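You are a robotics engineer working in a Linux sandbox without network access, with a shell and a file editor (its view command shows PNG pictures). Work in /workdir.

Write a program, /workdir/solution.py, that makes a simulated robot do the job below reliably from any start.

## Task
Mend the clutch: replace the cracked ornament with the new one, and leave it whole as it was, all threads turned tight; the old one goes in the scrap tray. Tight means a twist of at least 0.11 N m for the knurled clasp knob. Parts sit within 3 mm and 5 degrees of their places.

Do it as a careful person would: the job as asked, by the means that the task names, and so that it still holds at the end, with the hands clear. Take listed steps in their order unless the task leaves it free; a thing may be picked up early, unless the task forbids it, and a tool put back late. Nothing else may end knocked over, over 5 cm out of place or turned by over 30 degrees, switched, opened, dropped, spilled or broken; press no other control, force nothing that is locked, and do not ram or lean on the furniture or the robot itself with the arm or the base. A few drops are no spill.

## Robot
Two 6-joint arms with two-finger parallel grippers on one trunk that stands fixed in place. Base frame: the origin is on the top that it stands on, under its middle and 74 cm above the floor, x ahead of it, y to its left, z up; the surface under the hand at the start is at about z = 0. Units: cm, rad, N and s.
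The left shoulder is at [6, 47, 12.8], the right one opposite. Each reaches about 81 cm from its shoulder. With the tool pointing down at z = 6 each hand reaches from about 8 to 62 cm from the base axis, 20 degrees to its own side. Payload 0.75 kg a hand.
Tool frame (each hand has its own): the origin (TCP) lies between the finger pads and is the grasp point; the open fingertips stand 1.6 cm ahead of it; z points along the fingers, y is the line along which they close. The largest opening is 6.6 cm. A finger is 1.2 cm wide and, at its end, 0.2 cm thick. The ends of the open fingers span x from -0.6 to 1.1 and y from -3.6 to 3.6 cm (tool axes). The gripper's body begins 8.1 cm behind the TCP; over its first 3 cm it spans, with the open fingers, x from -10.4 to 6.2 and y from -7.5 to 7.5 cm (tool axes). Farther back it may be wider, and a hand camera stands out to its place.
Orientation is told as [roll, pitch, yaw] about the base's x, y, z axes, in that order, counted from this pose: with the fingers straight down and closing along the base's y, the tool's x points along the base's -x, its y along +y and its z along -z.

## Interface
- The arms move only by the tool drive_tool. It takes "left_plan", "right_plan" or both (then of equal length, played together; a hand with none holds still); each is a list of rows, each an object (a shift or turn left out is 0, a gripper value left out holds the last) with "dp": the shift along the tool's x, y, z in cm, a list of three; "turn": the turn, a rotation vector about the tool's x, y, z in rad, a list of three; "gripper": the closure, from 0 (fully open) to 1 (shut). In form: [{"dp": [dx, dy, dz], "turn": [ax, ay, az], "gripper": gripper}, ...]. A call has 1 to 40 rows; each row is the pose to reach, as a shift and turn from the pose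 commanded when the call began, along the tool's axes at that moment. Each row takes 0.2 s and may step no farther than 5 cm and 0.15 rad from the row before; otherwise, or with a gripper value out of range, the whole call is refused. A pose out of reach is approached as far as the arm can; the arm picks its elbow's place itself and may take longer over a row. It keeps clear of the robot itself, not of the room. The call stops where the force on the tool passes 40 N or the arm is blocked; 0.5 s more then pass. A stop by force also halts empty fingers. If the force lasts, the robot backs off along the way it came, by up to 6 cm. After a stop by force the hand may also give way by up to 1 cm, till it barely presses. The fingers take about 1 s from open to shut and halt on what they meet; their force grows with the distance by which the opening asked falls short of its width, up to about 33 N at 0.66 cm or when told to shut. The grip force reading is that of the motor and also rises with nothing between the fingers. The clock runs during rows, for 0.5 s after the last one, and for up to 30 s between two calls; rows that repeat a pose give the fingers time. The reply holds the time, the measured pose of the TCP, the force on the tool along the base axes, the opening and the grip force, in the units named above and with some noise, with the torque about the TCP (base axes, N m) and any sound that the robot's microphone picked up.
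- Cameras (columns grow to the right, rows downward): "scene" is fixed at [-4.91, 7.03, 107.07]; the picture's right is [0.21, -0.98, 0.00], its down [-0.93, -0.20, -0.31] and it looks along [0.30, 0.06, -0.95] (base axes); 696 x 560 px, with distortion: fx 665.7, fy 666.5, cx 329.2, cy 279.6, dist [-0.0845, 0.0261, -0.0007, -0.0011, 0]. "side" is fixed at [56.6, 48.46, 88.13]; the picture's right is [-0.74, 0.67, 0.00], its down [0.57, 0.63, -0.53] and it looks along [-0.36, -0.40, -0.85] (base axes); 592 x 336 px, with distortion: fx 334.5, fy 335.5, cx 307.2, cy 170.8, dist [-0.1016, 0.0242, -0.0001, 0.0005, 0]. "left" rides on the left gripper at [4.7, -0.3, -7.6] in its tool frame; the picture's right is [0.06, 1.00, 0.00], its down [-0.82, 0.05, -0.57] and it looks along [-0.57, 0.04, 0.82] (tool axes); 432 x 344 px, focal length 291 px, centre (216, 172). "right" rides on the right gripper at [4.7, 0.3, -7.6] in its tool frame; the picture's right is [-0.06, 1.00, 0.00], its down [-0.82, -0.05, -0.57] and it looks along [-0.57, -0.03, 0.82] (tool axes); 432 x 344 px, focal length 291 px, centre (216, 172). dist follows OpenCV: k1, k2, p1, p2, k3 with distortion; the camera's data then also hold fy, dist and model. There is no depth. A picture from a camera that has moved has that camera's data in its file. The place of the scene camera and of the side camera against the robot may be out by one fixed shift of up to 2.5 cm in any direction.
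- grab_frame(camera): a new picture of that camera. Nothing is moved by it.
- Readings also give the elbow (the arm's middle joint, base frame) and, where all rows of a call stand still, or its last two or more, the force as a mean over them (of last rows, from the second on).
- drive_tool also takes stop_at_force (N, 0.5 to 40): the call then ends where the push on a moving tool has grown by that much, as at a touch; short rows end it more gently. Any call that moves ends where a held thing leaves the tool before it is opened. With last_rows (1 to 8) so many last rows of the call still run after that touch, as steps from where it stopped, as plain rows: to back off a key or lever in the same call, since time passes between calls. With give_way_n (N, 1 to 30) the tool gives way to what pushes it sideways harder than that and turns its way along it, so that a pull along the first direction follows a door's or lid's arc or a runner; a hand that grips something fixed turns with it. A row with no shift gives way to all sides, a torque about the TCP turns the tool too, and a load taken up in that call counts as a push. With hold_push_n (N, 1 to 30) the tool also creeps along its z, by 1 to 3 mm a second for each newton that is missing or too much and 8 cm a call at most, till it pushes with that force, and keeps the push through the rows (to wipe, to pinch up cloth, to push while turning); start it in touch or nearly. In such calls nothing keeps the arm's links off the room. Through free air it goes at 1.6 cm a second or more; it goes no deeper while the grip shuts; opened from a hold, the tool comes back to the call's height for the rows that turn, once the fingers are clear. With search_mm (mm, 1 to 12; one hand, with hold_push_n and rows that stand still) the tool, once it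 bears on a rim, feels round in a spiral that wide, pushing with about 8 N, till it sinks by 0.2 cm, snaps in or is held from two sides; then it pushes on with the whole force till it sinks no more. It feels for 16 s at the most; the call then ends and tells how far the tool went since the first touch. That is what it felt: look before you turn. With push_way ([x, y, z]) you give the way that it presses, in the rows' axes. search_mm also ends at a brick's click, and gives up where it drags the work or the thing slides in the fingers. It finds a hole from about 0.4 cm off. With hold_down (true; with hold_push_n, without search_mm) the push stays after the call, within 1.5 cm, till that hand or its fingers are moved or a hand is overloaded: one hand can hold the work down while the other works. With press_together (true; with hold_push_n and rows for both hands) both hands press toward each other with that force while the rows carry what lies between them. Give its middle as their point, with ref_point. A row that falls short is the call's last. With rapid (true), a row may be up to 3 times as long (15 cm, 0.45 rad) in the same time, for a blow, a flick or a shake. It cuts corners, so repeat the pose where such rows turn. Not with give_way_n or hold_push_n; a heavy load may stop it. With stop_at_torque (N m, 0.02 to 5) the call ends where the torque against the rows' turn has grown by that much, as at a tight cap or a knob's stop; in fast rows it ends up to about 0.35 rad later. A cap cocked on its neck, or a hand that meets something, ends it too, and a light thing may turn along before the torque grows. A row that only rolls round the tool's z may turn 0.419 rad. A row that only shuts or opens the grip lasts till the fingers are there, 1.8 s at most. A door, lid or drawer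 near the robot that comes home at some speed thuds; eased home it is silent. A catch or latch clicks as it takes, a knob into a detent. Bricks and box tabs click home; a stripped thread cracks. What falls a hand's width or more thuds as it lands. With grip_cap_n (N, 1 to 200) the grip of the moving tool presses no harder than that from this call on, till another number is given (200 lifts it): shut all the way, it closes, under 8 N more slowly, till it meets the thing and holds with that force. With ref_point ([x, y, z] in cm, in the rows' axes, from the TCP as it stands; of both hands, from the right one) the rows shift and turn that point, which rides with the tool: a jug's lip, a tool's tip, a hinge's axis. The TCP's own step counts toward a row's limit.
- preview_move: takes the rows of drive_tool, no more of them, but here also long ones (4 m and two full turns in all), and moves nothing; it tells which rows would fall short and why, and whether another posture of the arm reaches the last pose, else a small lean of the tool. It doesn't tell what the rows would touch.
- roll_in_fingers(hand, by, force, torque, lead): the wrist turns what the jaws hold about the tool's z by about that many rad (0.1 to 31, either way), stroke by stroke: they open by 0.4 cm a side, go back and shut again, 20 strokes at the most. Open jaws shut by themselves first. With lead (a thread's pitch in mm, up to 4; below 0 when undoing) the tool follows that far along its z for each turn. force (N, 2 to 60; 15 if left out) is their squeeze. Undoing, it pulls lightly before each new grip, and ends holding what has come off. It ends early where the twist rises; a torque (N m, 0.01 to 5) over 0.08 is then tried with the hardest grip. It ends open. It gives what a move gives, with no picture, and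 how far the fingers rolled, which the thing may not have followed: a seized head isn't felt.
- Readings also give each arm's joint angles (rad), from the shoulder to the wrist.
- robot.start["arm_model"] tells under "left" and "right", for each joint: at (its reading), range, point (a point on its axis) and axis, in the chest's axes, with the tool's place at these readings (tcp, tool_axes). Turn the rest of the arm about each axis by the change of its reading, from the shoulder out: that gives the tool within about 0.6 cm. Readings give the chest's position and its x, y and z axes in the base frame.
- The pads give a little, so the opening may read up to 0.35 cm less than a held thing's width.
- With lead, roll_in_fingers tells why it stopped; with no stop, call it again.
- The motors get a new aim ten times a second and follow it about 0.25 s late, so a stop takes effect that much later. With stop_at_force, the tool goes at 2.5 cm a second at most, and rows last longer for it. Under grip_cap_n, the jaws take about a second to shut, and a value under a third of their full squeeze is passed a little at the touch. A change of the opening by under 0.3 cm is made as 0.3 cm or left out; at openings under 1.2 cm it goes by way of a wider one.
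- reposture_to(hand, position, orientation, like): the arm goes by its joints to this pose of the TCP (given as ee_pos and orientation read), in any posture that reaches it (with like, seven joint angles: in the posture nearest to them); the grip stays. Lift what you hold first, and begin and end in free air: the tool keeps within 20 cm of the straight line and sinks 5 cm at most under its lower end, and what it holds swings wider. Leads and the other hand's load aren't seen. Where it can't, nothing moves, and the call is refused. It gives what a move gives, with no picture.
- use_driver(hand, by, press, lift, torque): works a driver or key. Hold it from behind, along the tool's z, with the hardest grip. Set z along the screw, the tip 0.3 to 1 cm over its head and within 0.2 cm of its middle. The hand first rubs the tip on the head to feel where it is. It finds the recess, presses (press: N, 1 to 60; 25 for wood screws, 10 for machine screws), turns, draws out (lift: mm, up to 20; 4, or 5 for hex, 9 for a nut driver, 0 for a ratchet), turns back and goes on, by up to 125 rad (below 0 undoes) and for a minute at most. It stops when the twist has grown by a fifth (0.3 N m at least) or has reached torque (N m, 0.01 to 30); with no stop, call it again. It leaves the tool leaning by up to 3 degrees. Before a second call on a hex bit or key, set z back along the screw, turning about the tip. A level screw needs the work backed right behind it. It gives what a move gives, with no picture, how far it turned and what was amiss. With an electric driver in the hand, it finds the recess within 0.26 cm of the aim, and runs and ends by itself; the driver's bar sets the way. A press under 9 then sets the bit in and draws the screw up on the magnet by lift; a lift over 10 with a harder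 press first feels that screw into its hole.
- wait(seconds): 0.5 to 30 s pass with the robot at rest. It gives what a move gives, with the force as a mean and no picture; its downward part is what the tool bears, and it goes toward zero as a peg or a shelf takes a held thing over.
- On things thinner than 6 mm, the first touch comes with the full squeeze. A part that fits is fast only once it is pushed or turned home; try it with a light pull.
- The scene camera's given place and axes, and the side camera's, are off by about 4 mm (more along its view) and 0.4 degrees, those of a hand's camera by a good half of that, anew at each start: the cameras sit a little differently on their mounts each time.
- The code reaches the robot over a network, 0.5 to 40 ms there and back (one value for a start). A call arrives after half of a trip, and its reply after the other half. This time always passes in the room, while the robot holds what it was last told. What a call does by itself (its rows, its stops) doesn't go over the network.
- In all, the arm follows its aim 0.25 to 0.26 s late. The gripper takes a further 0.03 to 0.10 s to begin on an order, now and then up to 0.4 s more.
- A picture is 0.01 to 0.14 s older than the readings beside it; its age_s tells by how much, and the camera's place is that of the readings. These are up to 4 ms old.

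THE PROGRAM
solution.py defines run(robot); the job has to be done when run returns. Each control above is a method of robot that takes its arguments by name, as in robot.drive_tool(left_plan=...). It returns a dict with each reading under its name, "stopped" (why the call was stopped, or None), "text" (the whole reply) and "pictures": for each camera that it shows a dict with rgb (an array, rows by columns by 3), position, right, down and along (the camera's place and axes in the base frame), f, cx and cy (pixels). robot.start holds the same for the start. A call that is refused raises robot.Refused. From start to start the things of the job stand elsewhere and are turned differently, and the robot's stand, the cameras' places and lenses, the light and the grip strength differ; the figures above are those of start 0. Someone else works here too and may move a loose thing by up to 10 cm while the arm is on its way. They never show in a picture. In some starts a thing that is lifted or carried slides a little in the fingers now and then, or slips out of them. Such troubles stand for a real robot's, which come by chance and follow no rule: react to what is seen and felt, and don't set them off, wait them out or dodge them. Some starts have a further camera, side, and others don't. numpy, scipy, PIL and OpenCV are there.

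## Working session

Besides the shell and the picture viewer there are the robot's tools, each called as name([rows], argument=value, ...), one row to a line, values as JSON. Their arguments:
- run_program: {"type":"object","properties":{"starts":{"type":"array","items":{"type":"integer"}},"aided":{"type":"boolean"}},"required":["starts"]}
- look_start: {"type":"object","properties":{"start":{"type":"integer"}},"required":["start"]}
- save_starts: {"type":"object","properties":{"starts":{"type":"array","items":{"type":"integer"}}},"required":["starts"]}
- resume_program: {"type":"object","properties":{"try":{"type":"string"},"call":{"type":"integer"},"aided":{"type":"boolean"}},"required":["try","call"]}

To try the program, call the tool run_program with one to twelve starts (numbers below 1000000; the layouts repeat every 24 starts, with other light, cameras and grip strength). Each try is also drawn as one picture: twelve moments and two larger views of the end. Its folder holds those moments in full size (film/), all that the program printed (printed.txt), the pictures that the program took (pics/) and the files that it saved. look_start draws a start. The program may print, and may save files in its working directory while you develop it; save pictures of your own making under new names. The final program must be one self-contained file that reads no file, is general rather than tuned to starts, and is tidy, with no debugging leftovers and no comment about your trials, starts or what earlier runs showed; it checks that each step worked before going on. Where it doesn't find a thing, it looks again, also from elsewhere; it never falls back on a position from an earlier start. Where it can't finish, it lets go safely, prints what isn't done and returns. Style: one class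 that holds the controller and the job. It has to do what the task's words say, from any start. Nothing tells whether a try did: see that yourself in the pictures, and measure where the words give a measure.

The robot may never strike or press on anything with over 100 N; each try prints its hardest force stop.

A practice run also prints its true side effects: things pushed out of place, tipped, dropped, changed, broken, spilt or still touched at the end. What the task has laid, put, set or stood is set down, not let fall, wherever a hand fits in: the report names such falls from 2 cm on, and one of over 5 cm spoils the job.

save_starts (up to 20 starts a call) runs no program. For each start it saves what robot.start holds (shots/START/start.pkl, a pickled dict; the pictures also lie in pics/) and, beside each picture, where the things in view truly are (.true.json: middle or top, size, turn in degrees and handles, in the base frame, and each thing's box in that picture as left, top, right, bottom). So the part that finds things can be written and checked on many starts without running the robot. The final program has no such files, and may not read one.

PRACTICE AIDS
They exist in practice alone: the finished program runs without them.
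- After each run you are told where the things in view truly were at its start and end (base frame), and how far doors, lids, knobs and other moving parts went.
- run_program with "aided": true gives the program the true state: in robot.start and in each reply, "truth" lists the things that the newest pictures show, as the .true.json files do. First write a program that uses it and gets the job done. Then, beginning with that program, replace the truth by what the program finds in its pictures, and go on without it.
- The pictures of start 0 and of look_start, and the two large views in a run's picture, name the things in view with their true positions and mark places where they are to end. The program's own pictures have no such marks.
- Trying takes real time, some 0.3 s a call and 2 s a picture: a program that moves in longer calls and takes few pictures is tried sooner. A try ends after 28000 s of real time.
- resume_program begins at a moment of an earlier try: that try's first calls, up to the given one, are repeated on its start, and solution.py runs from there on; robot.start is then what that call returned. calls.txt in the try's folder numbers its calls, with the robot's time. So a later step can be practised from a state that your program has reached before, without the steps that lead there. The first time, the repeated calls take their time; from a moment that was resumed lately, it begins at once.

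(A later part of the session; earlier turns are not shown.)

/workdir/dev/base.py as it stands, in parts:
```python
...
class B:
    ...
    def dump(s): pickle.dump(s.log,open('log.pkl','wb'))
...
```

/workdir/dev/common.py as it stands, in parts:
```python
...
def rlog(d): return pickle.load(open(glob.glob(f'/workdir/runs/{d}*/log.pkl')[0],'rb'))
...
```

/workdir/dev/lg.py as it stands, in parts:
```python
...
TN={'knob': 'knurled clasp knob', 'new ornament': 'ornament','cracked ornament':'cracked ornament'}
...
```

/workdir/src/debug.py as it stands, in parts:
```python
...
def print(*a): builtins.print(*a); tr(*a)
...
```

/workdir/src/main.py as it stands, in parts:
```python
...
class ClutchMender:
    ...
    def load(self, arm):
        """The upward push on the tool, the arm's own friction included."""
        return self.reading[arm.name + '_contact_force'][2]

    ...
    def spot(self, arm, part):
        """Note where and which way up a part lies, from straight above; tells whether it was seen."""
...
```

```bash
cd /workdir; grep -n "put_knob_on\|start_thread\|Could not" runs/027_start44/trace.txt | cut -c1-200; echo; awk '/fit_new_ornament/{f=1} f' runs/027_start44/trace.txt | cut -c1-260 | head -120
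```

```text
164:Could not fit the new ornament: the new ornament and the stud are not made out.
361:  [317-479 t588] put_knob_on(False) -> RAISED
362:Could not screw the knob on tight: the knob slipped out of the fingers.
407:  [485-524 t654] put_knob_on(True) -> RAISED
408:Could not screw the knob on tight: the knob slipped out of the fingers.
471:  [530-599 t751] put_knob_on(True) -> RAISED
472:Could not screw the knob on tight: the knob slipped out of the fingers.
515:  [604-628 t793] put_knob_on(True) -> RAISED
516:Could not screw the knob on tight: the knob slipped out of the fingers.
673:    [740-832 t1022] start_thread(left,0.05) -> RAISED
674:  [634-832 t1022] put_knob_on(True) -> RAISED
675:Could not screw the knob on tight: the knob and the stud are not made out.
720:  [845-861 t1062] put_knob_on(True) -> RAISED
721:Could not screw the knob on tight: the left arm fell short.

  [179-216 t252] fit_new_ornament(False) -> RAISED
Could not fit the new ornament: the new ornament and the stud are not made out.
    [218-217 t254] park(left) -> None
      [218-217 t254] free_spot(right,new ornament,-0.29) -> [ 5.58 11.76  1.23]
          [218-217 t254] plan(new ornament,[[ 5.58 11.76  1.23]],[right],[-0.29]) -> {arm=right lean=-0.29 yaws=[-0.22]}
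        [218-217 t254] grip_pose(right,new ornament,[ 5.58 11.76  1.23],-0.29,[0.06 0.01 0.92]) -> T[ 5.89 11.69  2.09]z[-16.2   3.7]
        [218-221 t276] travel(right,T[ 5.89 11.69  5.59]z[-16.2   3.7]) -> None
        [222-224 t278] settle(right,T[ 5.89 11.69  5.59]z[-16.2   3.7],0.40) -> None miss [-0.03 -0.03  0.25] [ 0.22 -0.03 -0.26]
      [218-224 t278] hover(right,[ 5.58 11.76  1.23],-0.29) -> None
        [225-236 t286] slide(right,[0.06 0.01 0.92],T[ 5.58 11.76  1.23]z[0. 0.],-1.50,0.40,0.40) -> False TRUE [5.0, 12.1, 1.1] tilt 7
      [225-238 t289] put_down(right,[ 5.58 11.76  1.23]) -> None
    [218-238 t289] set_aside(right) -> None
      [240-242 t299] travel(right,T[ 28.   -45.12  28.  ]z[0. 0.]) -> None
    [240-242 t299] park(right) -> None
  [217-242 t299] let_go() -> None
      [243-242 t299] park(right) -> None
    [243-242 t299] use(left) -> None
        [243-244 t303] travel(left,T[23.39  8.43 18.58]z[ 0. -0.]) -> None
      [243-244 t303] face(left,[24.57  5.51 13.41],15,0) -> None
      [246-245 t303] watch_clutch(left,..,True) -> True hits 113 share 0.97 clutch T[24.53  5.52 12.37]z[ 0.2 -0.2] sd [0.27 0.47 0.28]
        [246-246 t306] travel(left,T[21.51  6.41 18.54]z[ 0. -0.]) -> None
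      [246-246 t306] face(left,[24.53  5.52 13.37],15,0.80) -> None
      [248-247 t306] watch_clutch(left,..,True) -> True hits 146 share 0.76 clutch T[24.51  5.56 12.36]z[0.3 0.3] sd [0.26 0.47 0.28]
    [243-247 t306] height_on_stud(left,new ornament) -> None hits 3 share 0.11
          [248-249 t311] travel(left,T[28.   45.12 28.  ]z[ 0. -0.]) -> None
        [248-249 t311] park(left,right) -> None
      [248-250 t311] search(new ornament,1.00,[ 5.6  11.91  1.46],..) -> [ 5.89 12.58  1.  ]
    [248-250 t311] find(new ornament) -> None
      [251-250 t311] plan(new ornament,[[ 5.89 12.58  1.  ],[24.52  5.57 13.36]],[left,right],[0,0.15,0.30,0.45,0.60,-0.30]) -> {arm=left lean=0 yaws=[-1.27,0.05]}
          [251-250 t311] park(right) -> None
        [251-250 t311] use(left) -> None
          [252-253 t318] travel(left,T[ 5.91 18.28 10.76]z[-0. -0.]) -> None
        [252-253 t318] face(left,[ 5.89 12.58  1.27],20) -> None
        [254-254 t318] spot(left,new ornament) -> True hits 4 share 0.44 rest [ 5.64 12.59  1.31] axis [-0. -0.  1.] TRUE [5.0, 12.1, 1.0] tilt 0
        [255-254 t318] plan(new ornament,[[ 5.64 12.59  1.31]],[left],[0]) -> {arm=left lean=0 yaws=[-1.28]}
          [255-254 t318] plan(new ornament,[[ 5.64 12.59  1.31]],[left],[0]) -> {arm=left lean=0 yaws=[-1.28]}
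        [255-254 t318] grip_pose(left,new ornament,[ 5.64 12.59  1.31],0) -> T[ 5.7  12.4   2.26]z[ 0. -0.]
          [255-257 t324] travel(left,T[ 5.7  12.4   5.26]z[ 0. -0.]) -> None
          [258-259 t325] settle(left,T[ 5.7  12.4   5.26]z[ 0. -0.],0.30) -> None miss [ 0.02  0.16 -0.21] [-0.25  0.37 -0.33]
          [260-260 t325] stays(left,new ornament) -> True hits 18 share 0.71 rest [ 5.68 12.6   1.35] axis [-0.  0.  1.] TRUE [5.0, 12.1, 1.0] tilt 0
          [261-261 t326] settle(left,T[ 5.74 12.41  3.3 ]z[ 0. -0.]) -> None miss [-0.06 -0.03  0.16] [ 0.01 -0.15 -0.28]
          [262-264 t328] slide(left,[0.2  0.   0.95],T[ 5.68 12.6   1.35]z[0. 0.],0,0.12,0.40) -> True
          [265-265 t328] stays(left,new ornament) -> True hits 17 share 0.68 rest [ 5.7  12.55  1.33] axis [-0.  0.  1.] TRUE [5.0, 12.1, 1.0] tilt 0
        [255-265 t328] reach_table(left,new ornament,T[ 5.7  12.4   2.26]z[ 0. -0.]) -> True
        [266-266 t330] grasp(left,new ornament,T[ 5.7  12.55  1.33]z[0. 0.]) -> None TRUE [5.2, 12.2, 1.0] tilt 0 undone 42.0 tw -0.13 open 3.64 F [-0.3, -2.2, 7.6] M [0.12, -0.03, -0.13]
        [269-268 t331] watch_held(left,..) -> True hits 16 share 0.72 held T[0.16 0.01 0.92]z[-0.   0.3] TRUE [5.1, 13.1, 3.0] tilt 2
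      [251-268 t331] pick_up(left,new ornament,0) -> True
    [251-268 t331] fetch(new ornament,[24.52  5.57 13.36],[left,right]) -> {arm=left lean=0 yaws=[-1.27,0.05]}
      [269-271 t337] travel(left,T[24.7   5.6  18.97]z[-0.3  0. ]) -> None
        [273-272 t337] watch_held(left,..) -> True hits 18 share 0.76 held T[0.14 0.02 0.93]z[0.6 0.2] rel [-0.18 -0.14  5.91] tilt 0.2 TRUE [-0.2 -0.1  5.8] tilt 1 yaw -1.0 cl [23.9, 5.1, 8.0] 0
        [273-272 t337] watch_clutch(left,..,True) -> True hits 100 share 0.77 clutch T[24.55  5.55 12.41]z[0.1 0.4] sd [0.26 0.48 0.29] rel [-0.22 -0.12  5.86] tilt 0.4 TRUE [-0.2 -0.1  5.8] tilt 1 yaw -1.0 cl [23.9, 5.1, 8.0] 0
      [272-272 t337] watch_both(left,True) -> True hits 100 share 0.77
      [273-281 t344] settle(left,T[24.71  5.59 18.54]z[-0.7 -0.3]) -> None miss [-0.01 -0.07  0.22] [ 0.46 -0.15  0.02]
        [283-282 t344] watch_held(left,..) -> True hits 18 share 0.76 held T[0.14 0.01 0.93]z[0.5 0.4] rel [-0.   -0.05  5.43] tilt 0.7 TRUE [0.1 0.  5.4] tilt 1 yaw 0.0 cl [23.9, 5.1, 8.0] 0
        [283-282 t344] watch_clutch(left,..,False) -> True hits 100 share 0.83 clutch T[24.5   5.5  12.42]z[0.  0.1] sd [0.26 0.48 0.29] rel [ 0.04 -0.    5.43] tilt 1.0 TRUE [0.1 0.  5.4] tilt 1 yaw 0.0 cl [23.9, 5.1, 8.0] 0
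      [282-282 t344] watch_both(left,False) -> True hits 100 share 0.83
      [283-291 t350] slide(left,[0.14 0.01 1.93],T[24.5   5.5  12.42]z[0.  0.1],3.05) -> True rel [ 0.02 -0.04  4.02] tilt 1.3 TRUE [ 0.  -0.1  4. ] tilt 1 yaw 0.0 cl [23.9, 5.1, 8.0] 0
        [293-292 t350] watch_held(left,..) -> True hits 18 share 0.76 held T[0.15 0.01 0.93]z[0.1 0.2] rel [ 0.01 -0.04  4.02] tilt 1.2 TRUE [ 0.  -0.1  4. ] tilt 1 yaw 0.0 cl [23.9, 5.1, 8.0] 0
        [293-292 t350] watch_clutch(left,..,False) -> True hits 87 share 0.78 clutch T[24.57  5.5  12.42]z[0. 0.] sd [0.26 0.48 0.28] rel [-0.03 -0.04  3.99] tilt 1.2 TRUE [ 0.  -0.1  4. ] tilt 1 yaw 0.0 cl [23.9, 5.1, 8.0] 0
      [292-292 t350] watch_both(left,False) -> True hits 87 share 0.78
      [293-296 t354] centre(left,[0.15 0.01 1.93],T[24.57  5.5  12.42]z[0. 0.],0.06) -> None rel [ 0.05 -0.03  3.84] tilt 1.3 TRUE [ 0.1 -0.1  3.9] tilt 1 yaw 0.0 cl [23.9, 5.1, 8.0] 0
      [297-301 t357] slide(left,[0.15 0.01 1.93],T[24.57  5.5  12.42]z[0. 0.],2.20,0.10,0.18) -> True rel [-0.    0.01  3.22] tilt 1.1 TRUE [0.1 0.  3.3] tilt 1 yaw 0.0 cl [23.9, 5.1, 8.0] 0
        [303-302 t357] watch_held(left,..) -> True hits 18 share 0.76 held T[0.14 0.02 0.94]z[0.3 0.1] rel [0.   0.01 3.21] tilt 1.0 TRUE [0.1 0.  3.3] tilt 1 yaw 0.0 cl [23.9, 5.1, 8.0] 0
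        [303-302 t357] watch_clutch(left,..,True) -> True hits 80 share 0.65 clutch T[24.52  5.5  12.36]z[ 0.3 -0.2] sd [0.26 0.48 0.28] rel [0.06 0.01 3.27] tilt 1.2 TRUE [0.1 0.  3.3] tilt 1 yaw 0.0 cl [23.9, 5.1, 8.0] 0
      [302-302 t357] watch_both(left,True) -> True hits 80 share 0.65
      [303-302 t357] caught(left) -> True
    [269-302 t357] offer(left,0.05,0) -> None
    [303-312 t365] slide(left,[0.14 0.01 1.94],T[24.52  5.5  12.36]z[ 0.3 -0.2],-0.50,0.15) -> False rel [-0.02 -0.03  1.08] tilt 1.4 TRUE [ 0.  -0.1  1. ] tilt 1 yaw 0.0 cl [23.9, 5.1, 8.0] 0
        [315-315 t370] travel(left,T[23.34  8.42 18.53]z[ 0. -0.]) -> None
      [315-315 t370] face(left,[24.52  5.5  13.36],15,0) -> None
      [317-316 t370] watch_clutch(left,..,True) -> True hits 112 share 0.97 clutch T[24.61  5.54 12.34]z[ 0.3 -0.3] sd [0.27 0.47 0.28]
    [315-316 t370] height_on_stud(left,new ornament) -> 0.03 hits 16 share 0.67
  [243-316 t370] fit_new_ornament(True) -> None
      [317-316 t370] park(right) -> None
    [317-316 t370] use(left) -> None
      [317-316 t370] plan(knob,[[11.84  9.57  1.49],[24.62  5.53 15.34]],[left],[0]) -> {arm=left lean=0 yaws=[-1.42,0.05]}
          [317-316 t370] park(right) -> None
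        [317-316 t370] use(left) -> None
          [318-320 t376] travel(left,T[10.96 15.2  10.76]z[ 0. -0.]) -> None
        [318-320 t376] face(left,[11.84  9.57  1.27],20) -> None
        [321-321 t376] spot(left,knob) -> True hits 66 share 0.82 rest [11.57 10.45  1.82] axis [-0.32  0.92  0.22] TRUE [11.1, 9.3, 1.0] tilt 0
        [322-321 t376] plan(knob,[[11.57 10.45  1.82]],[left],[0]) -> {arm=left lean=0 yaws=[-1.12]}
        [322-321 t376] righting_grip(left,knob) -> [T[11.68 10.12  2.8 ]z[  6.6 -19.1],-0.78]
          [322-324 t381] travel(left,T[11.68 10.12  5.8 ]z[  6.6 -19.1]) -> None
          [325-328 t384] settle(left,T[11.68 10.12  5.8 ]z[  6.6 -19.1],0.30) -> None miss [-0.07  0.09 -0.2 ] [-0.05  0.59  0.46]
          [329-329 t384] stays(left,knob) -> True hits 57 share 0.71 rest [11.58 10.18  1.07] axis [-0.32  0.92  0.21] TRUE [11.1, 9.3, 1.0] tilt 0
          [330-331 t386] settle(left,T[11.7   9.85  3.05]z[  6.6 -19.1]) -> None miss [ 0.01 -0.16  0.06] [-0.14 -0.38  0.21]
          [332-335 t388] slide(left,[ 0.67 -0.    0.79],T[11.58 10.18  1.07]z[0. 0.],0,0.12,0.40) -> True
          [336-336 t388] stays(left,knob) -> True hits 57 share 0.71 rest [11.58 10.03  0.82] axis [-0.4   0.92  0.01] TRUE [11.1, 9.3, 1.0] tilt 0
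        [322-336 t388] reach_table(left,knob,T[11.68 10.12  2.8 ]z[  6.6 -19.1]) -> True
        [337-337 t390] grasp(left,knob,T[11.58 10.03  0.82]z[-22.9  52.5]) -> None TRUE [11.2, 9.3, 1.0] tilt 0 undone 42.0 tw -0.01 open 2.34 F [-1.0, 0.9, 3.2] M [-0.09, 0.07, -0.05]
          [339-338 t391] free_spot(left,knob,-0.78) -> [13.98 18.06  1.27]
              [339-338 t391] plan(knob,[[13.98 18.06  1.27]],[left],[-0.78]) -> {arm=left lean=-0.78 yaws=[-3.10]}
            [339-338 t391] grip_pose(left,knob,[13.98 18.06  1.27],-0.78,[ 0.62 -0.08  1.07]) -> T[12.79 17.94  1.6 ]z[40.3  1.6]
            [339-341 t400] travel(left,T[12.79 17.94  5.1 ]z[40.3  1.6]) -> None
            [342-342 t401] settle(left,T[12.79 17.94  5.1 ]z[40.3  1.6],0.40) -> None miss [-0.24  0.01 -0.05] [0.02 0.   0.22]
          [339-342 t401] hover(left,[13.98 18.06  1.27],-0.78) -> None
            [343-351 t407] slide(left,[ 0.62 -0.08  1.07],T[13.98 18.06  1.27]z[0. 0.],-1.50,0.40,0.40) -> False TRUE [13.0, 17.6, 1.3] tilt 65
          [343-353 t410] put_down(left,[13.98 18.06  1.27]) -> None
        [339-353 t410] set_aside(left,-0.78) -> None
      [317-353 t410] pick_up(left,knob,0) -> False
      [354-353 t410] plan(knob,[[13.98 18.09  1.62],[24.62  5.53 15.34]],[left],[0]) -> {arm=left lean=0 yaws=[-1.30,0.05]}
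          [354-353 t410] park(right) -> None
        [354-353 t410] use(left) -> None
          [355-357 t420] travel(left,T[12.46 23.58 10.76]z[ 0. -0.]) -> None
        [355-357 t420] face(left,[13.98 18.09  1.27],20) -> None
        [358-358 t420] spot(left,knob) -> True hits 71 share 0.89 rest [12.94 16.93  1.27] axis [-1.   -0.06  0.03] TRUE [12.5, 16.6, 1.2] tilt 90
        [359-358 t420] plan(knob,[[12.94 16.93  1.27]],[left],[0]) -> {arm=left lean=0 yaws=[-1.04]}
        [359-358 t420] righting_grip(left,knob) -> [T[12.6  16.91  2.05]z[22.3  1.4],0.95]
          [359-361 t428] travel(left,T[12.6  16.91  5.05]z[22.3  1.4]) -> None
          [362-362 t428] settle(left,T[12.6  16.91  5.05]z[22.3  1.4],0.30) -> None miss [-0.16 -0.14 -0.05] [-0.03  0.    0.52]
          [363-363 t428] stays(left,knob) -> True hits 62 share 0.78 rest [13.03 16.98  1.37] axis [-1.   -0.07  0.01] TRUE [12.5, 16.6, 1.2] tilt 90
          [364-365 t430] settle(left,T[12.7  16.96  3.15]z[22.3  1.4]) -> None miss [-0.01  0.08 -0.09] [0.12 0.08 0.21]
          [366-368 t432] slide(left,[ 0.   -0.    0.84],T[13.03 16.98  1.37]z[0. 0.],0,0.12,0.40) -> True
          [369-369 t432] stays(left,knob) -> True hits 53 share 0.66 rest [13.05 16.99  1.54] axis [-0.99 -0.05  0.1 ] TRUE [12.5, 16.6, 1.2] tilt 90
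        [359-369 t432] reach_table(left,knob,T[12.6  16.91  2.05]z[22.3  1.4]) -> True
        [370-370 t433] grasp(left,knob,T[13.05 16.99  1.54]z[-56.9  -3.1]) -> None TRUE [12.5, 16.7, 1.2] tilt 89 undone 42.0 tw 0.05 open 2.36 F [0.0, 1.3, 3.5] M [-0.13, 0.03, 0.0]
          [372-371 t435] free_spot(left,knob,0.95) -> [18.18 22.26  1.27]
              [372-371 t435] plan(knob,[[18.18 22.26  1.27]],[left],[0.95]) -> {arm=left lean=0.95 yaws=[0.09]}
            [372-371 t435] grip_pose(left,knob,[18.18 22.26  1.27],0.95,[0.02 0.06 0.72]) -> T[17.61 22.15  1.7 ]z[46.4  4. ]
```

```bash
cd /workdir; sed -n 300,410p runs/027_start44/trace.txt | cut -c1-250 | grep -v "plan(\|park(\|use(\|grip_pose\|watch_both"
```

```text
          [399-399 t480] stays(left,knob) -> True hits 30 share 0.38 rest [17.9  22.46  1.68] axis [-0.84  0.42  0.35] TRUE [17.5, 21.9, 1.0] tilt 0
          [400-401 t481] settle(left,T[17.73 22.54  3.48]z[10.6 -5.5]) -> None miss [ 0.02 -0.   -0.05] [-0.12 -0.11 -0.36]
          [402-405 t484] slide(left,[0.02 0.   0.82],T[17.9  22.46  1.68]z[0. 0.],0,0.12,0.40) -> True
          [406-406 t484] stays(left,knob) -> True hits 29 share 0.36 rest [17.86 22.5   1.4 ] axis [-0.79  0.48  0.38] TRUE [17.5, 21.9, 1.0] tilt 0
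        [394-406 t484] reach_table(left,knob,T[17.46 22.88  2.3 ]z[10.6 -5.5]) -> True
        [407-407 t486] grasp(left,knob,T[17.86 22.5   1.4 ]z[-45.5  27.5]) -> None TRUE [17.5, 21.8, 1.0] tilt 0 undone 42.0 tw -0.01 open 2.36 F [0.7, -1.1, 5.2] M [0.07, 0.04, 0.0]
          [409-408 t487] free_spot(left,knob,0.95) -> [18.18 22.26  1.27]
            [409-411 t499] travel(left,T[17.22 22.23  5.26]z[46.4  4. ]) -> None
            [412-412 t500] settle(left,T[17.22 22.23  5.26]z[46.4  4. ],0.40) -> None miss [ 0.27  0.26 -0.12] [-0.5  -0.09 -0.36]
          [409-412 t500] hover(left,[18.18 22.26  1.27],0.95) -> None
            [413-420 t506] slide(left,[-0.16 -0.05  1.06],T[18.18 22.26  1.27]z[0. 0.],-1.50,0.40,0.40) -> False TRUE [17.7, 22.0, 1.4] tilt 63
          [413-422 t508] put_down(left,[18.18 22.26  1.27]) -> None
        [409-422 t508] set_aside(left,0.95) -> None
      [388-422 t508] pick_up(left,knob,0) -> False
          [424-427 t521] travel(left,T[15.72 27.44 10.76]z[ 0. -0.]) -> None
        [424-427 t521] face(left,[18.26 22.33  1.27],20) -> None
        [428-428 t521] spot(left,knob) -> True hits 69 share 0.86 rest [17.61 21.29  1.2 ] axis [-1.    0.02 -0.03] TRUE [17.1, 21.0, 1.2] tilt 90
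        [429-428 t521] righting_grip(left,knob) -> [T[17.15 21.3   1.84]z[31.9 -0.6],0.95]
          [429-431 t529] travel(left,T[17.15 21.3   4.84]z[31.9 -0.6]) -> None
          [432-434 t531] settle(left,T[17.15 21.3   4.84]z[31.9 -0.6],0.30) -> None miss [-0.03  0.01 -0.25] [ 0.32 -0.19  0.08]
          [435-435 t531] stays(left,knob) -> True hits 68 share 0.85 rest [17.62 21.4   1.39] axis [-1.   -0.02 -0.06] TRUE [17.1, 21.0, 1.2] tilt 90
          [436-437 t533] settle(left,T[17.16 21.4   3.04]z[31.9 -0.6]) -> None miss [-0.01  0.   -0.1 ] [ 0.17  0.1  -0.16]
          [438-439 t535] slide(left,[0.03 0.   0.8 ],T[17.62 21.4   1.39]z[0. 0.],0,0.12,0.40) -> True
          [440-440 t535] stays(left,knob) -> True hits 64 share 0.80 rest [17.63 21.41  1.43] axis [-1.   -0.02 -0.08] TRUE [17.1, 21.0, 1.2] tilt 90
        [429-440 t535] reach_table(left,knob,T[17.15 21.3   1.84]z[31.9 -0.6]) -> True
        [441-441 t536] grasp(left,knob,T[17.63 21.41  1.43]z[-57.1  -1.4]) -> None TRUE [17.1, 21.0, 1.2] tilt 90 undone 42.0 tw -0.08 open 2.38 F [0.1, -3.2, 5.1] M [0.13, 0.01, -0.01]
          [443-442 t537] free_spot(left,knob,0.95) -> [18.18 22.26  1.27]
            [443-444 t546] travel(left,T[17.53 22.23  5.26]z[46.4  4. ]) -> None
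            [445-445 t546] settle(left,T[17.53 22.23  5.26]z[46.4  4. ],0.40) -> None miss [ 0.1   0.22 -0.26] [-0.12 -0.15  0.12]
          [443-445 t546] hover(left,[18.18 22.26  1.27],0.95) -> None
            [446-455 t554] slide(left,[ 0.03 -0.02  0.81],T[18.18 22.26  1.27]z[0. 0.],-1.50,0.40,0.40) -> False TRUE [17.5, 21.9, 1.1] tilt 2
          [446-457 t557] put_down(left,[18.18 22.26  1.27]) -> None
        [443-457 t557] set_aside(left,0.95) -> None
      [423-457 t557] pick_up(left,knob,0) -> False
          [459-462 t569] travel(left,T[15.62 27.32 10.76]z[ 0. -0.]) -> None
        [459-462 t569] face(left,[18.13 22.2   1.27],20) -> None
        [463-463 t569] spot(left,knob) -> True hits 64 share 0.80 rest [17.88 22.93  1.69] axis [-0.15  0.96  0.22] TRUE [17.5, 21.8, 1.0] tilt 0
        [464-463 t569] righting_grip(left,knob) -> [T[17.85 23.11  2.51]z[  1.8 -11.8],0.95]
          [464-467 t579] travel(left,T[17.85 23.11  5.51]z[  1.8 -11.8]) -> None
          [468-470 t581] settle(left,T[17.85 23.11  5.51]z[  1.8 -11.8],0.30) -> None miss [-0.04  0.08 -0.28] [-0.13 -0.38 -0.23]
          [471-471 t581] stays(left,knob) -> True hits 29 share 0.36 rest [17.92 22.53  1.81] axis [-0.42  0.87  0.26] TRUE [17.5, 21.8, 1.0] tilt 0
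          [472-473 t583] settle(left,T[17.9  22.71  3.63]z[  1.8 -11.8]) -> None miss [ 0.1   0.08 -0.06] [0.29 0.06 0.08]
          [474-476 t585] slide(left,[0.   0.   0.84],T[17.92 22.53  1.81]z[0. 0.],0,0.12,0.40) -> True
          [477-477 t585] stays(left,knob) -> True hits 35 share 0.44 rest [17.9  22.55  1.55] axis [-0.41  0.85  0.33] TRUE [17.5, 21.8, 1.0] tilt 0
        [464-477 t585] reach_table(left,knob,T[17.85 23.11  2.51]z[  1.8 -11.8]) -> True
        [478-478 t586] grasp(left,knob,T[17.9  22.55  1.55]z[-23.3  48.9]) -> None TRUE [17.3, 21.8, 1.0] tilt 0 undone 42.0 tw 0.07 open 2.32 F [-0.5, 2.2, 3.3] M [-0.08, -0.05, 0.08]
      !! 479 drive_tool stopped in row 4 (left hand): the held thing left the tool; the commanded pose is now the measured one []
      [458-479 t588] pick_up(left,knob,0) -> RAISED
    [317-479 t588] fetch(knob,[24.62  5.53 15.34],[left],[0]) -> RAISED
  [317-479 t588] put_knob_on(False) -> RAISED
Could not screw the knob on tight: the knob slipped out of the fingers.
      [481-483 t599] travel(left,T[28.   45.12 28.  ]z[ 0. -0.]) -> None
  [480-484 t600] let_go() -> None
        [485-485 t603] travel(left,T[23.44  8.45 20.52]z[ 0. -0.]) -> None
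      [485-485 t603] face(left,[24.62  5.53 15.34],15,0) -> None
      [487-486 t603] watch_clutch(left,..,True) -> True hits 120 share 0.98 clutch T[24.55  5.5  12.43]z[ 0.3 -0.3] sd [0.27 0.47 0.28]
        [487-487 t606] travel(left,T[21.54  6.38 20.61]z[ 0. -0.]) -> None
      [487-487 t606] face(left,[24.56  5.49 15.43],15,0.80) -> None
      [489-488 t606] watch_clutch(left,..,True) -> True hits 166 share 0.84 clutch T[24.56  5.45 12.45]z[0.1 0.4] sd [0.26 0.48 0.28]
    [485-488 t606] height_on_stud(left,knob) -> None hits 166 share 0.84
          [489-490 t611] travel(left,T[28.   45.12 28.  ]z[ 0. -0.]) -> None
      [489-491 t611] search(knob,1.00,[17.59 23.21  0.  ],..) -> [18.04 22.85  1.  ]
    [489-491 t611] find(knob) -> None
          [493-494 t616] travel(left,T[15.49 27.95 10.76]z[ 0. -0.]) -> None
        [493-494 t616] face(left,[18.04 22.85  1.27],20) -> None
        [495-495 t616] spot(left,knob) -> True hits 65 share 0.81 rest [17.06 23.32  1.58] axis [-0.76  0.62  0.21] TRUE [16.9, 22.4, 1.0] tilt 0
        [496-495 t616] righting_grip(left,knob) -> [T[16.92 23.43  2.4 ]z[ 9.2 -7.6],0.95]
          [496-499 t626] travel(left,T[16.92 23.43  5.4 ]z[ 9.2 -7.6]) -> None
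          [500-500 t626] settle(left,T[16.92 23.43  5.4 ]z[ 9.2 -7.6],0.30) -> None miss [-0.14  0.09 -0.09] [-0.22 -0.31  0.02]
          [501-501 t626] stays(left,knob) -> True hits 40 share 0.50 rest [17.26 23.05  1.57] axis [-0.71  0.65  0.27] TRUE [16.9, 22.4, 1.0] tilt 0
          [502-505 t630] settle(left,T[17.12 23.16  3.4 ]z[ 9.2 -7.6]) -> None miss [ 0.09 -0.03 -0.07] [ 0.04 -0.09 -0.63]
          [506-511 t634] slide(left,[0.   0.   0.85],T[17.26 23.05  1.57]z[0. 0.],0,0.12,0.40) -> True
          [512-512 t634] stays(left,knob) -> True hits 33 share 0.41 rest [17.26 23.14  1.38] axis [-0.64  0.71  0.28] TRUE [16.9, 22.4, 1.0] tilt 0
        [496-512 t634] reach_table(left,knob,T[16.92 23.43  2.4 ]z[ 9.2 -7.6]) -> True
        [513-513 t635] grasp(left,knob,T[17.26 23.14  1.38]z[-36.8  40.8]) -> None TRUE [17.0, 22.4, 1.0] tilt 0 undone 42.0 tw -0.04 open 2.34 F [0.3, -1.6, 4.0] M [0.11, 0.04, -0.03]
          [515-514 t636] free_spot(left,knob,0.95) -> [18.18 22.26  1.27]
            [515-517 t649] travel(left,T[17.45 22.3   5.27]z[46.4  4. ]) -> None
            [518-519 t651] settle(left,T[17.45 22.3   5.27]z[46.4  4. ],0.40) -> None miss [-0.02  0.05 -0.12] [-0.07 -0.15  0.08]
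          [515-519 t651] hover(left,[18.18 22.26  1.27],0.95) -> None
            [520-524 t654] slide(left,[-0.01 -0.1   0.88],T[18.18 22.26  1.27]z[0. 0.],-1.50,0.40,0.40) -> RAISED
          [520-524 t654] put_down(left,[18.18 22.26  1.27]) -> RAISED
        [515-524 t654] set_aside(left,0.95) -> RAISED
      [492-524 t654] pick_up(left,knob,0) -> RAISED
    [492-524 t654] fetch(knob,[24.57  5.47 15.45],[left],[0]) -> RAISED
  [485-524 t654] put_knob_on(True) -> RAISED
Could not screw the knob on tight: the knob slipped out of the fingers.
      [526-528 t666] travel(left,T[28.   45.12 28.  ]z[ 0. -0.]) -> None
```

```bash
cd /workdir; cat dev/c2.py dev/v1.py dev/lg.py; ls runs/027_start44 runs/027_start44/film | head -40
```

```text
from lg import *
L=[x for x in rlog(sys.argv[1]) if x[0]!='state']; side=sys.argv[2]; name=TN[sys.argv[5]] if len(sys.argv)>5 else TN['knob']
for n in range(int(sys.argv[3]),int(sys.argv[4])+1):
    nm,k,r=L[n]; T={t['name']:t for t in r.get('truth',[]) if 'centre' in t}
    t=T.get(name); c=T.get('box clutch'); s=f'{n} {nm[:5]} '
    if nm=='drive_tool':
        rows=k[side+'_plan'] if side+'_plan' in k else []
        s+=f"t{r['time']:.1f} rows {len(rows)} {({a:np.round(b,2).tolist() for a,b in rows[-1].items()} if rows else '')} pos {r[side+'_ee_pos']} F {r[side+'_contact_force']} op {r[side+'_opening']} g {r[side+'_grasp_force']} j6 {r[side+'_joint angles'][6]}"
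    print(s,t and (t['centre'],t['tilt'],t['yaw']),c and (c['centre'],c['tilt']))
from lg import *
st,F=frames(sys.argv[1]); ns=[int(a) for a in sys.argv[2:]]
save('/tmp/m.png',grid([f.p['rgb'] for f in F if f.n in ns],3))
print([f.n for f in F])
import sys; sys.path.insert(0,'/workdir/src')
from common import *
import main as M
from main import *
np.set_printoptions(precision=3,suppress=True,linewidth=180)
TN={'knob': 'knurled clasp knob', 'new ornament': 'ornament','cracked ornament':'cracked ornament'}
def frames(run):
    """pictures with the readings before them and the arm state after them"""
    L=rlog(run); out=[]; last=None; n=-1; T={}
    for i,(name,k,r) in enumerate(L):
        if name=='state': continue
        n+=1
        for t in r.get('truth',[]):
            if 'centre' in t: T[t['name']]=t
        if 'left_ee_pos' in r: last=r
        if name=='grab_frame':
            cam=k['camera']; st=None
            if cam in ('left','right'):
                c=[j for j in range(len(L)) if L[j][0]=='state' and pickle.loads(L[j][2]['state']).name==cam]
                nxt=next((j for j in range(i+1,len(L)) if L[j][0]=='drive_tool'),len(L))
                a=[j for j in c if j>nxt]; b=[j for j in c if j<nxt]
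                st=(pickle.loads(L[b[-1]][2]['state']) if b else None,pickle.loads(L[a[0]][2]['state']) if a else None)
            out.append(SimpleNamespace(n=n,cam=cam,p=r['pictures'][cam],read=last,T=dict(T),before=st and st[0],after=st and st[1]))
    return L[0][2],out
class Fake:
    def __init__(s,st): s.start=st
def over(p,pts,c=None,r=90,s=4,col=(255,0,0),gamma=1):
    u=project(p,pts); c=np.round(u.mean(0) if c is None else c).astype(int)
    im=crop((255*(p['rgb']/255.)**gamma).astype(np.uint8),c,r,s)
    for q in (u-c+r+.5)*s-.5: cv2.circle(im,tuple(np.round(q).astype(int)),1,col,-1)
    return im
runs/027_start44:
calls.txt
film
film.png
job.pkl
log.pkl
pics
printed.txt
snaps.pkl
solution.py
trace.txt

runs/027_start44/film:
00_0s.png
01_33s.png
02_78s.png
03_117s.png
04_189s.png
05_280s.png
06_426s.png
07_558s.png
08_678s.png
09_769s.png
10_902s.png
11_1069s.png
```

```bash
cd /workdir/dev; cat t3.py; cat common.py; python3 v1.py 027_start44 321 329 358 463 495 501 | tail -1 | cut -c1-100
```

```text
from lg import *
ims=[]
for run,n in (('024_start18',263),('024_start24',231),('024_start18',306),('024_start19',242),('024_start2',191),('024_start6',208)):
    st,F=frames(run); f=[f for f in F if f.n==n][0]
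    S=pickle.load(open(f'/workdir/runs/{run}/snaps.pkl','rb')); k=max(k for k in S if k<n); J=pickle.loads(S[k])
    arm=[a for a in J['arms'] if a.name==f.cam][0]
    job=ClutchMender(Fake(st)); vars(job).update(J); job.reading=f.read; job.grab=lambda c:f.p
    part=job.old if run[-2:] in ('18','24','19') else job.new
    part.rest=pose(apply(job.tool(arm),(0.2,0,0.95 if n!=306 else 4)))
    found=job.fit_resting(arm,f.p,part,part.rest); fr=inv(job.tool(arm)@arm.mount)@found.frame
    print(found.score,found.good)
    ims.append(over(f.p,apply(fr,part_edges(part,inv(fr)[:3,3])[:,0]),r=75,s=3))
save('/tmp/m.png',grid(ims,3))
import pickle, json, glob, numpy as np, cv2
def load(i):
    s=pickle.load(open(f'/workdir/shots/{i}/start.pkl','rb'))
    T={}
    for f in glob.glob(f'/workdir/shots/{i}/pics/*.true.json'):
        for t in json.load(open(f))['things']:
            if 'centre' in t: T[t['name']]=t
    return s,T
def save(p,rgb): cv2.imwrite(p,cv2.cvtColor(np.ascontiguousarray(rgb),cv2.COLOR_RGB2BGR))
def grid(ims,n):
    h=max(i.shape[0] for i in ims); w=max(i.shape[1] for i in ims)
    rows=(len(ims)+n-1)//n
    o=np.zeros((rows*h,n*w,3),np.uint8)
    for k,i in enumerate(ims):
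        o[k//n*h:k//n*h+i.shape[0],k%n*w:k%n*w+i.shape[1]]=i
    return o
def proj(p,X):
    X=np.atleast_2d(X)-p['position']
    x=X@p['right']; y=X@p['down']; z=X@p['along']
    x=x/z;y=y/z
    if 'dist' in p:
        k1,k2,p1,p2,k3=p['dist']; r2=x*x+y*y; g=1+k1*r2+k2*r2*r2+k3*r2**3
        x,y=x*g+2*p1*x*y+p2*(r2+2*x*x), y*g+p1*(r2+2*y*y)+2*p2*x*y
    return np.c_[p['cx']+p['f']*x,p['cy']+p.get('fy',p['f'])*y]
def crop(im,c,r,s):
    im=cv2.copyMakeBorder(im,300,300,300,300,0)
    u,v=int(round(c[0]))+300,int(round(c[1]))+300
    u=np.clip(u,r,im.shape[1]-r);v=np.clip(v,r,im.shape[0]-r)
    return cv2.resize(im[v-r:v+r,u-r:u+r],None,fx=s,fy=s,interpolation=cv2.INTER_CUBIC)
def rlog(d): return pickle.load(open(glob.glob(f'/workdir/runs/{d}*/log.pkl')[0],'rb'))
def pics(L,cam=None):
    return [(t,c,p) for t,r in L for c,p in r.get('pictures',{}).items() if cam is None or c in cam]
[3, 4, 5, 7, 9, 11, 13, 17, 27, 89, 94, 117, 124, 141, 155, 161, 178, 181, 183, 185, 187, 189, 193, 
```

View /tmp/m.png

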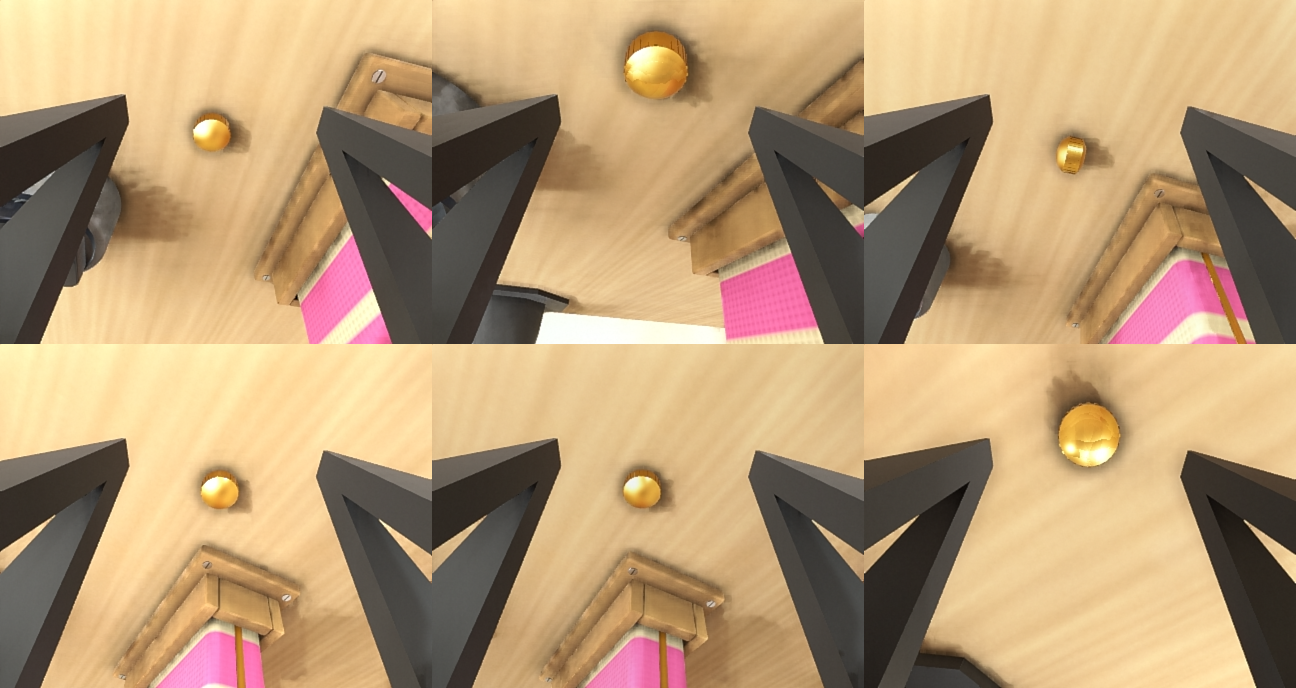

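```bash
cd /workdir/dev; cat > s1.py <<'EOF'
# collect all spot() cases
from lg import *
import glob,os
from multiprocessing import Pool
def one(run):
    try: L=rlog(run+'/../'+os.path.basename(run)) if False else pickle.load(open(run+'/log.pkl','rb'))
    except Exception as e: return []
    out=[]; last=None; n=-1; T={}
    for i,(name,k,r) in enumerate(L):
        if name=='state':
            if k['name'] in('spot','stays') and i+1<len(L) and L[i+1][0]=='grab_frame':
                arm=pickle.loads(r['state']); rep=L[i+1][2]
                T2=dict(T); T2.update({t['name']:t for t in rep.get('truth',[]) if 'centre' in t})
                out.append(dict(run=os.path.basename(run),n=n+1,kind=k['name'],arm=arm,part=r['args'].strip('[]'),p=rep['pictures'][arm.name],read={a:b for a,b in last.items() if a not in('pictures','truth')},T=T2))
            continue
        n+=1
        for t in r.get('truth',[]):
            if 'centre' in t: T[t['name']]=t
        if 'left_ee_pos' in r: last=r
    return out
if __name__=='__main__':
    runs=sorted(r for r in glob.glob('/workdir/runs/*') if int(os.path.basename(r)[:3])>=17)
    with Pool(4) as P: C=sum(P.map(one,runs),[])
    pickle.dump(C,open('/tmp/spots.pkl','wb'))
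    import collections
    print(collections.Counter((c['kind'],c['part'],round(c['T'].get(TN[c['part']],{}).get('tilt',-1)/90)) for c in C))
EOF
nproc; time python3 s1.py
```

```text
2
Counter({('stays', 'cracked ornament', 0): 222, ('spot', 'cracked ornament', 0): 154, ('stays', 'knob', 0): 115, ('spot', 'new ornament', 0): 113, ('spot', 'knob', 0): 99, ('stays', 'new ornament', 0): 73, ('stays', 'knob', 1): 38, ('spot', 'knob', 1): 37, ('spot', 'knob', 2): 21, ('stays', 'knob', 2): 10, ('spot', 'new ornament', 1): 2, ('stays', 'new ornament', 1): 2, ('stays', 'new ornament', 2): 2, ('spot', 'new ornament', 2): 1})
real	0m6.144s
user	0m4.090s
sys	0m4.252s
```

```bash
cd /workdir; grep -n "Could not\|spot(\|!!\|start_thread\|offer(" runs/027_start47/trace.txt | cut -c1-220 | head -70
```

```text
80:      [95-94 t128] free_spot(right,knob,-0.01) -> [17.77 -2.63  1.16]
83:      !! 96 drive_tool stopped in row 17 (right hand): the held thing left the tool; the commanded pose is now the measured one [('heard', 'thud')]
88:Could not take the knob off: the knob slipped out of the fingers.
129:Could not put the cracked ornament in the tray: the clutch is not made out from close by.
178:        [188-188 t248] spot(right,new ornament) -> True hits 5 share 0.62 rest [41.   -1.43  1.27] axis [0. 0. 1.] TRUE [40.5, -1.1, 1.0] tilt 0
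211:    [203-228 t282] offer(right,-0.09,0) -> None
225:        [249-249 t302] spot(right,knob) -> True hits 69 share 0.86 rest [18.58 -3.18  1.74] axis [-0.57 -0.8   0.2 ] TRUE [18.3, -2.2, 1.0] tilt 0
236:          [276-275 t330] free_spot(right,knob,0.95) -> [ 19.87 -13.13   1.16]
239:      !! 278 drive_tool stopped in row 14 (right hand): the held thing left the tool; the commanded pose is now the measured one [('heard', 'thud')]
246:Could not screw the knob on tight: the knob slipped out of the fingers.
269:        [291-291 t365] spot(right,knob) -> True hits 71 share 0.89 rest [19.75 -5.75  1.62] axis [-0.62 -0.75  0.24] TRUE [19.5, -4.8, 1.0] tilt 0
280:          [313-312 t388] free_spot(right,knob,0.93) -> [19.87 -8.93  1.16]
295:        [336-336 t424] spot(right,knob) -> True hits 62 share 0.78 rest [20.18 -8.6   1.23] axis [-1.   0.1 -0. ] TRUE [19.8, -8.4, 1.2] tilt 83
306:          [349-348 t439] free_spot(right,knob,0.95) -> [ 19.87 -13.13   1.16]
321:        [372-372 t475] spot(right,knob) -> True hits 71 share 0.89 rest [ 19.29 -13.89   1.66] axis [-0.62 -0.75  0.23] TRUE [19.2, -13.0, 1.0] tilt 0
332:          [387-386 t493] free_spot(right,knob,0.95) -> [ 19.87 -13.13   1.16]
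347:        [410-410 t530] spot(right,knob) -> True hits 66 share 0.82 rest [ 19.51 -13.34   0.91] axis [-0.97  0.23  0.  ] TRUE [19.1, -13.3, 1.2] tilt 90
358:          [425-424 t546] free_spot(right,knob,0.95) -> [ 19.87 -13.13   1.16]
373:        [448-448 t581] spot(right,knob) -> True hits 77 share 0.96 rest [ 19.14 -13.71   1.76] axis [-0.62 -0.75  0.22] TRUE [19.0, -12.8, 1.0] tilt 0
384:          [464-463 t600] free_spot(right,knob,0.95) -> [ 19.87 -13.13   1.16]
399:        [485-485 t635] spot(right,knob) -> True hits 68 share 0.85 rest [ 19.35 -13.43   1.19] axis [-0.97  0.24  0.  ] TRUE [18.9, -13.2, 1.2] tilt 83
410:          [507-506 t657] free_spot(right,knob,0.95) -> [ 19.87 -13.13   1.16]
425:        [530-530 t691] spot(right,knob) -> True hits 75 share 0.94 rest [ 19.44 -13.89   1.75] axis [-0.61 -0.76  0.22] TRUE [19.3, -12.9, 1.0] tilt 0
438:        [544-544 t715] spot(right,knob) -> True hits 70 share 0.88 rest [18.63 -4.85  1.39] axis [ 0. -0.  1.] TRUE [18.1, -4.4, 1.0] tilt 0
445:        [549-549 t721] spot(right,knob) -> True hits 71 share 0.89 rest [18.34 -5.33  1.52] axis [-0.54 -0.82  0.19] TRUE [18.1, -4.4, 1.0] tilt 0
456:          [573-572 t746] free_spot(right,knob,0.95) -> [ 19.87 -13.13   1.16]
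471:        [597-597 t786] spot(right,knob) -> True hits 66 share 0.82 rest [ 20.52 -13.23   0.92] axis [-0.94  0.34 -0.  ] TRUE [20.0, -13.2, 1.2] tilt 90
482:          [612-611 t802] free_spot(right,knob,0.95) -> [ 19.87 -13.13   1.16]
497:        [633-633 t835] spot(right,knob) -> False
501:Could not screw the knob on tight: the knob is not where it was.
524:        [648-648 t858] spot(right,knob) -> True hits 67 share 0.84 rest [ 19.13 -13.82   1.61] axis [-0.6  -0.77  0.21] TRUE [19.0, -12.9, 1.0] tilt 0
535:      !! 670 drive_tool stopped in row 4 (right hand): the held thing left the tool; the commanded pose is now the measured one []
539:Could not screw the knob on tight: the knob slipped out of the fingers.
562:        [685-685 t913] spot(right,knob) -> True hits 71 share 0.89 rest [ 19.04 -14.7    1.77] axis [-0.63 -0.75  0.22] TRUE [19.0, -13.7, 1.0] tilt 0
573:          [706-705 t936] free_spot(right,knob,0.95) -> [ 19.87 -13.13   1.16]
588:        [728-728 t972] spot(right,knob) -> True hits 69 share 0.86 rest [ 19.31 -13.56   1.29] axis [-0.97  0.24 -0.01] TRUE [18.9, -13.3, 1.2] tilt 83
599:          [742-741 t988] free_spot(right,knob,0.95) -> [ 19.87 -13.13   1.16]
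614:        [765-765 t1025] spot(right,knob) -> True hits 73 share 0.91 rest [ 19.54 -14.02   1.61] axis [-0.65 -0.73  0.22] TRUE [19.4, -13.1, 1.0] tilt 0
625:          [782-781 t1044] free_spot(right,knob,0.95) -> [ 19.87 -13.13   1.16]
640:        [805-805 t1081] spot(right,knob) -> True hits 63 share 0.79 rest [ 19.54 -13.17   0.98] axis [-0.96  0.26  0.  ] TRUE [19.1, -13.2, 1.2] tilt 90
651:          [827-826 t1103] free_spot(right,knob,0.95) -> [ 19.87 -13.13   1.16]
666:        [850-850 t1137] spot(right,knob) -> True hits 74 share 0.93 rest [ 19.32 -13.8    1.75] axis [-0.62 -0.75  0.24] TRUE [19.2, -12.8, 1.0] tilt 0
677:          [865-864 t1155] free_spot(right,knob,0.95) -> [ 19.87 -13.13   1.16]
692:        [887-887 t1191] spot(right,knob) -> True hits 77 share 0.96 rest [ 20.27 -12.2    0.77] axis [-0.9   0.44  0.03] TRUE [19.7, -12.3, 1.2] tilt 90
703:      !! 904 drive_tool stopped in row 5 (right hand): the held thing left the tool; the commanded pose is now the measured one []
707:Could not screw the knob on tight: the knob slipped out of the fingers.
730:        [920-920 t1238] spot(right,knob) -> True hits 73 share 0.91 rest [ 21.19 -13.75   1.69] axis [-0.66 -0.72  0.2 ] TRUE [21.1, -12.7, 1.0] tilt 0
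741:          [942-941 t1262] free_spot(right,knob,0.95) -> [ 19.87 -13.13   1.16]
756:        [965-965 t1300] spot(right,knob) -> True hits 66 share 0.82 rest [ 19.38 -14.04   1.05] axis [-0.97  0.26 -0.03] TRUE [18.9, -13.9, 1.2] tilt 90
767:          [986-985 t1321] free_spot(right,knob,0.95) -> [ 19.87 -13.13   1.16]
782:        [1010-1010 t1358] spot(right,knob) -> True hits 72 share 0.90 rest [ 19.41 -13.66   1.63] axis [-0.66 -0.72  0.22] TRUE [19.3, -12.8, 1.0] tilt 0
793:          [1024-1023 t1375] free_spot(right,knob,0.95) -> [ 19.87 -13.13   1.16]
808:        [1047-1047 t1412] spot(right,knob) -> True hits 66 share 0.82 rest [ 19.56 -12.73   1.02] axis [-0.96  0.27 -0.02] TRUE [19.1, -12.7, 1.2] tilt 90
819:          [1069-1068 t1434] free_spot(right,knob,0.95) -> [ 19.87 -13.13   1.16]
834:        [1092-1092 t1468] spot(right,knob) -> True hits 72 share 0.90 rest [ 19.22 -13.66   1.72] axis [-0.65 -0.73  0.22] TRUE [19.1, -12.7, 1.0] tilt 0
845:          [1108-1107 t1487] free_spot(right,knob,0.95) -> [ 19.87 -13.13   1.16]
860:        [1130-1130 t1523] spot(right,knob) -> True hits 66 share 0.82 rest [ 17.75 -12.66   1.29] axis [ 0.11  0.04 -0.99] TRUE [17.3, -12.2, 1.0] tilt 170
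871:          [1147-1146 t1540] free_spot(right,knob,0.95) -> [ 19.87 -13.13   1.16]
886:        [1174-1174 t1581] spot(right,knob) -> True hits 68 share 0.85 rest [ 19.62 -12.82   0.78] axis [ 0.93 -0.35  0.05] TRUE [18.9, -12.9, 1.2] tilt 90
897:          [1195-1194 t1601] free_spot(right,knob,0.95) -> [ 19.87 -13.13   1.16]
912:        [1215-1215 t1629] spot(right,knob) -> True hits 70 share 0.88 rest [ 18.86 -13.71   1.81] axis [-0.76 -0.6   0.24] TRUE [18.8, -12.8, 1.0] tilt 0
923:          [1233-1232 t1649] free_spot(right,knob,0.95) -> [ 19.87 -13.13   1.16]
938:        [1256-1256 t1686] spot(right,knob) -> True hits 74 share 0.93 rest [ 21.4  -14.25   1.74] axis [-0.7  -0.69  0.19] TRUE [21.5, -13.3, 1.0] tilt 0
949:          [1277-1276 t1708] free_spot(right,knob,0.95) -> [ 19.87 -13.13   1.16]
964:        [1301-1301 t1747] spot(right,knob) -> True hits 67 share 0.84 rest [ 19.24 -13.49   1.06] axis [-0.97  0.24 -0.01] TRUE [18.8, -13.4, 1.2] tilt 90
975:          [1318-1317 t1765] free_spot(right,knob,0.95) -> [ 19.87 -13.13   1.16]
990:        [1341-1341 t1800] spot(right,knob) -> True hits 73 share 0.91 rest [ 19.57 -13.95   1.61] axis [-0.63 -0.75  0.2 ] TRUE [19.4, -13.0, 1.0] tilt 0
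1001:          [1355-1354 t1818] free_spot(right,knob,0.95) -> [ 19.87 -13.13   1.16]
1016:        [1378-1378 t1855] spot(right,knob) -> True hits 66 share 0.82 rest [ 19.46 -13.18   1.01] axis [-0.97  0.24 -0.02] TRUE [19.0, -13.1, 1.2] tilt 90
1027:          [1393-1392 t1871] free_spot(right,knob,0.95) -> [ 19.87 -13.13   1.16]
```

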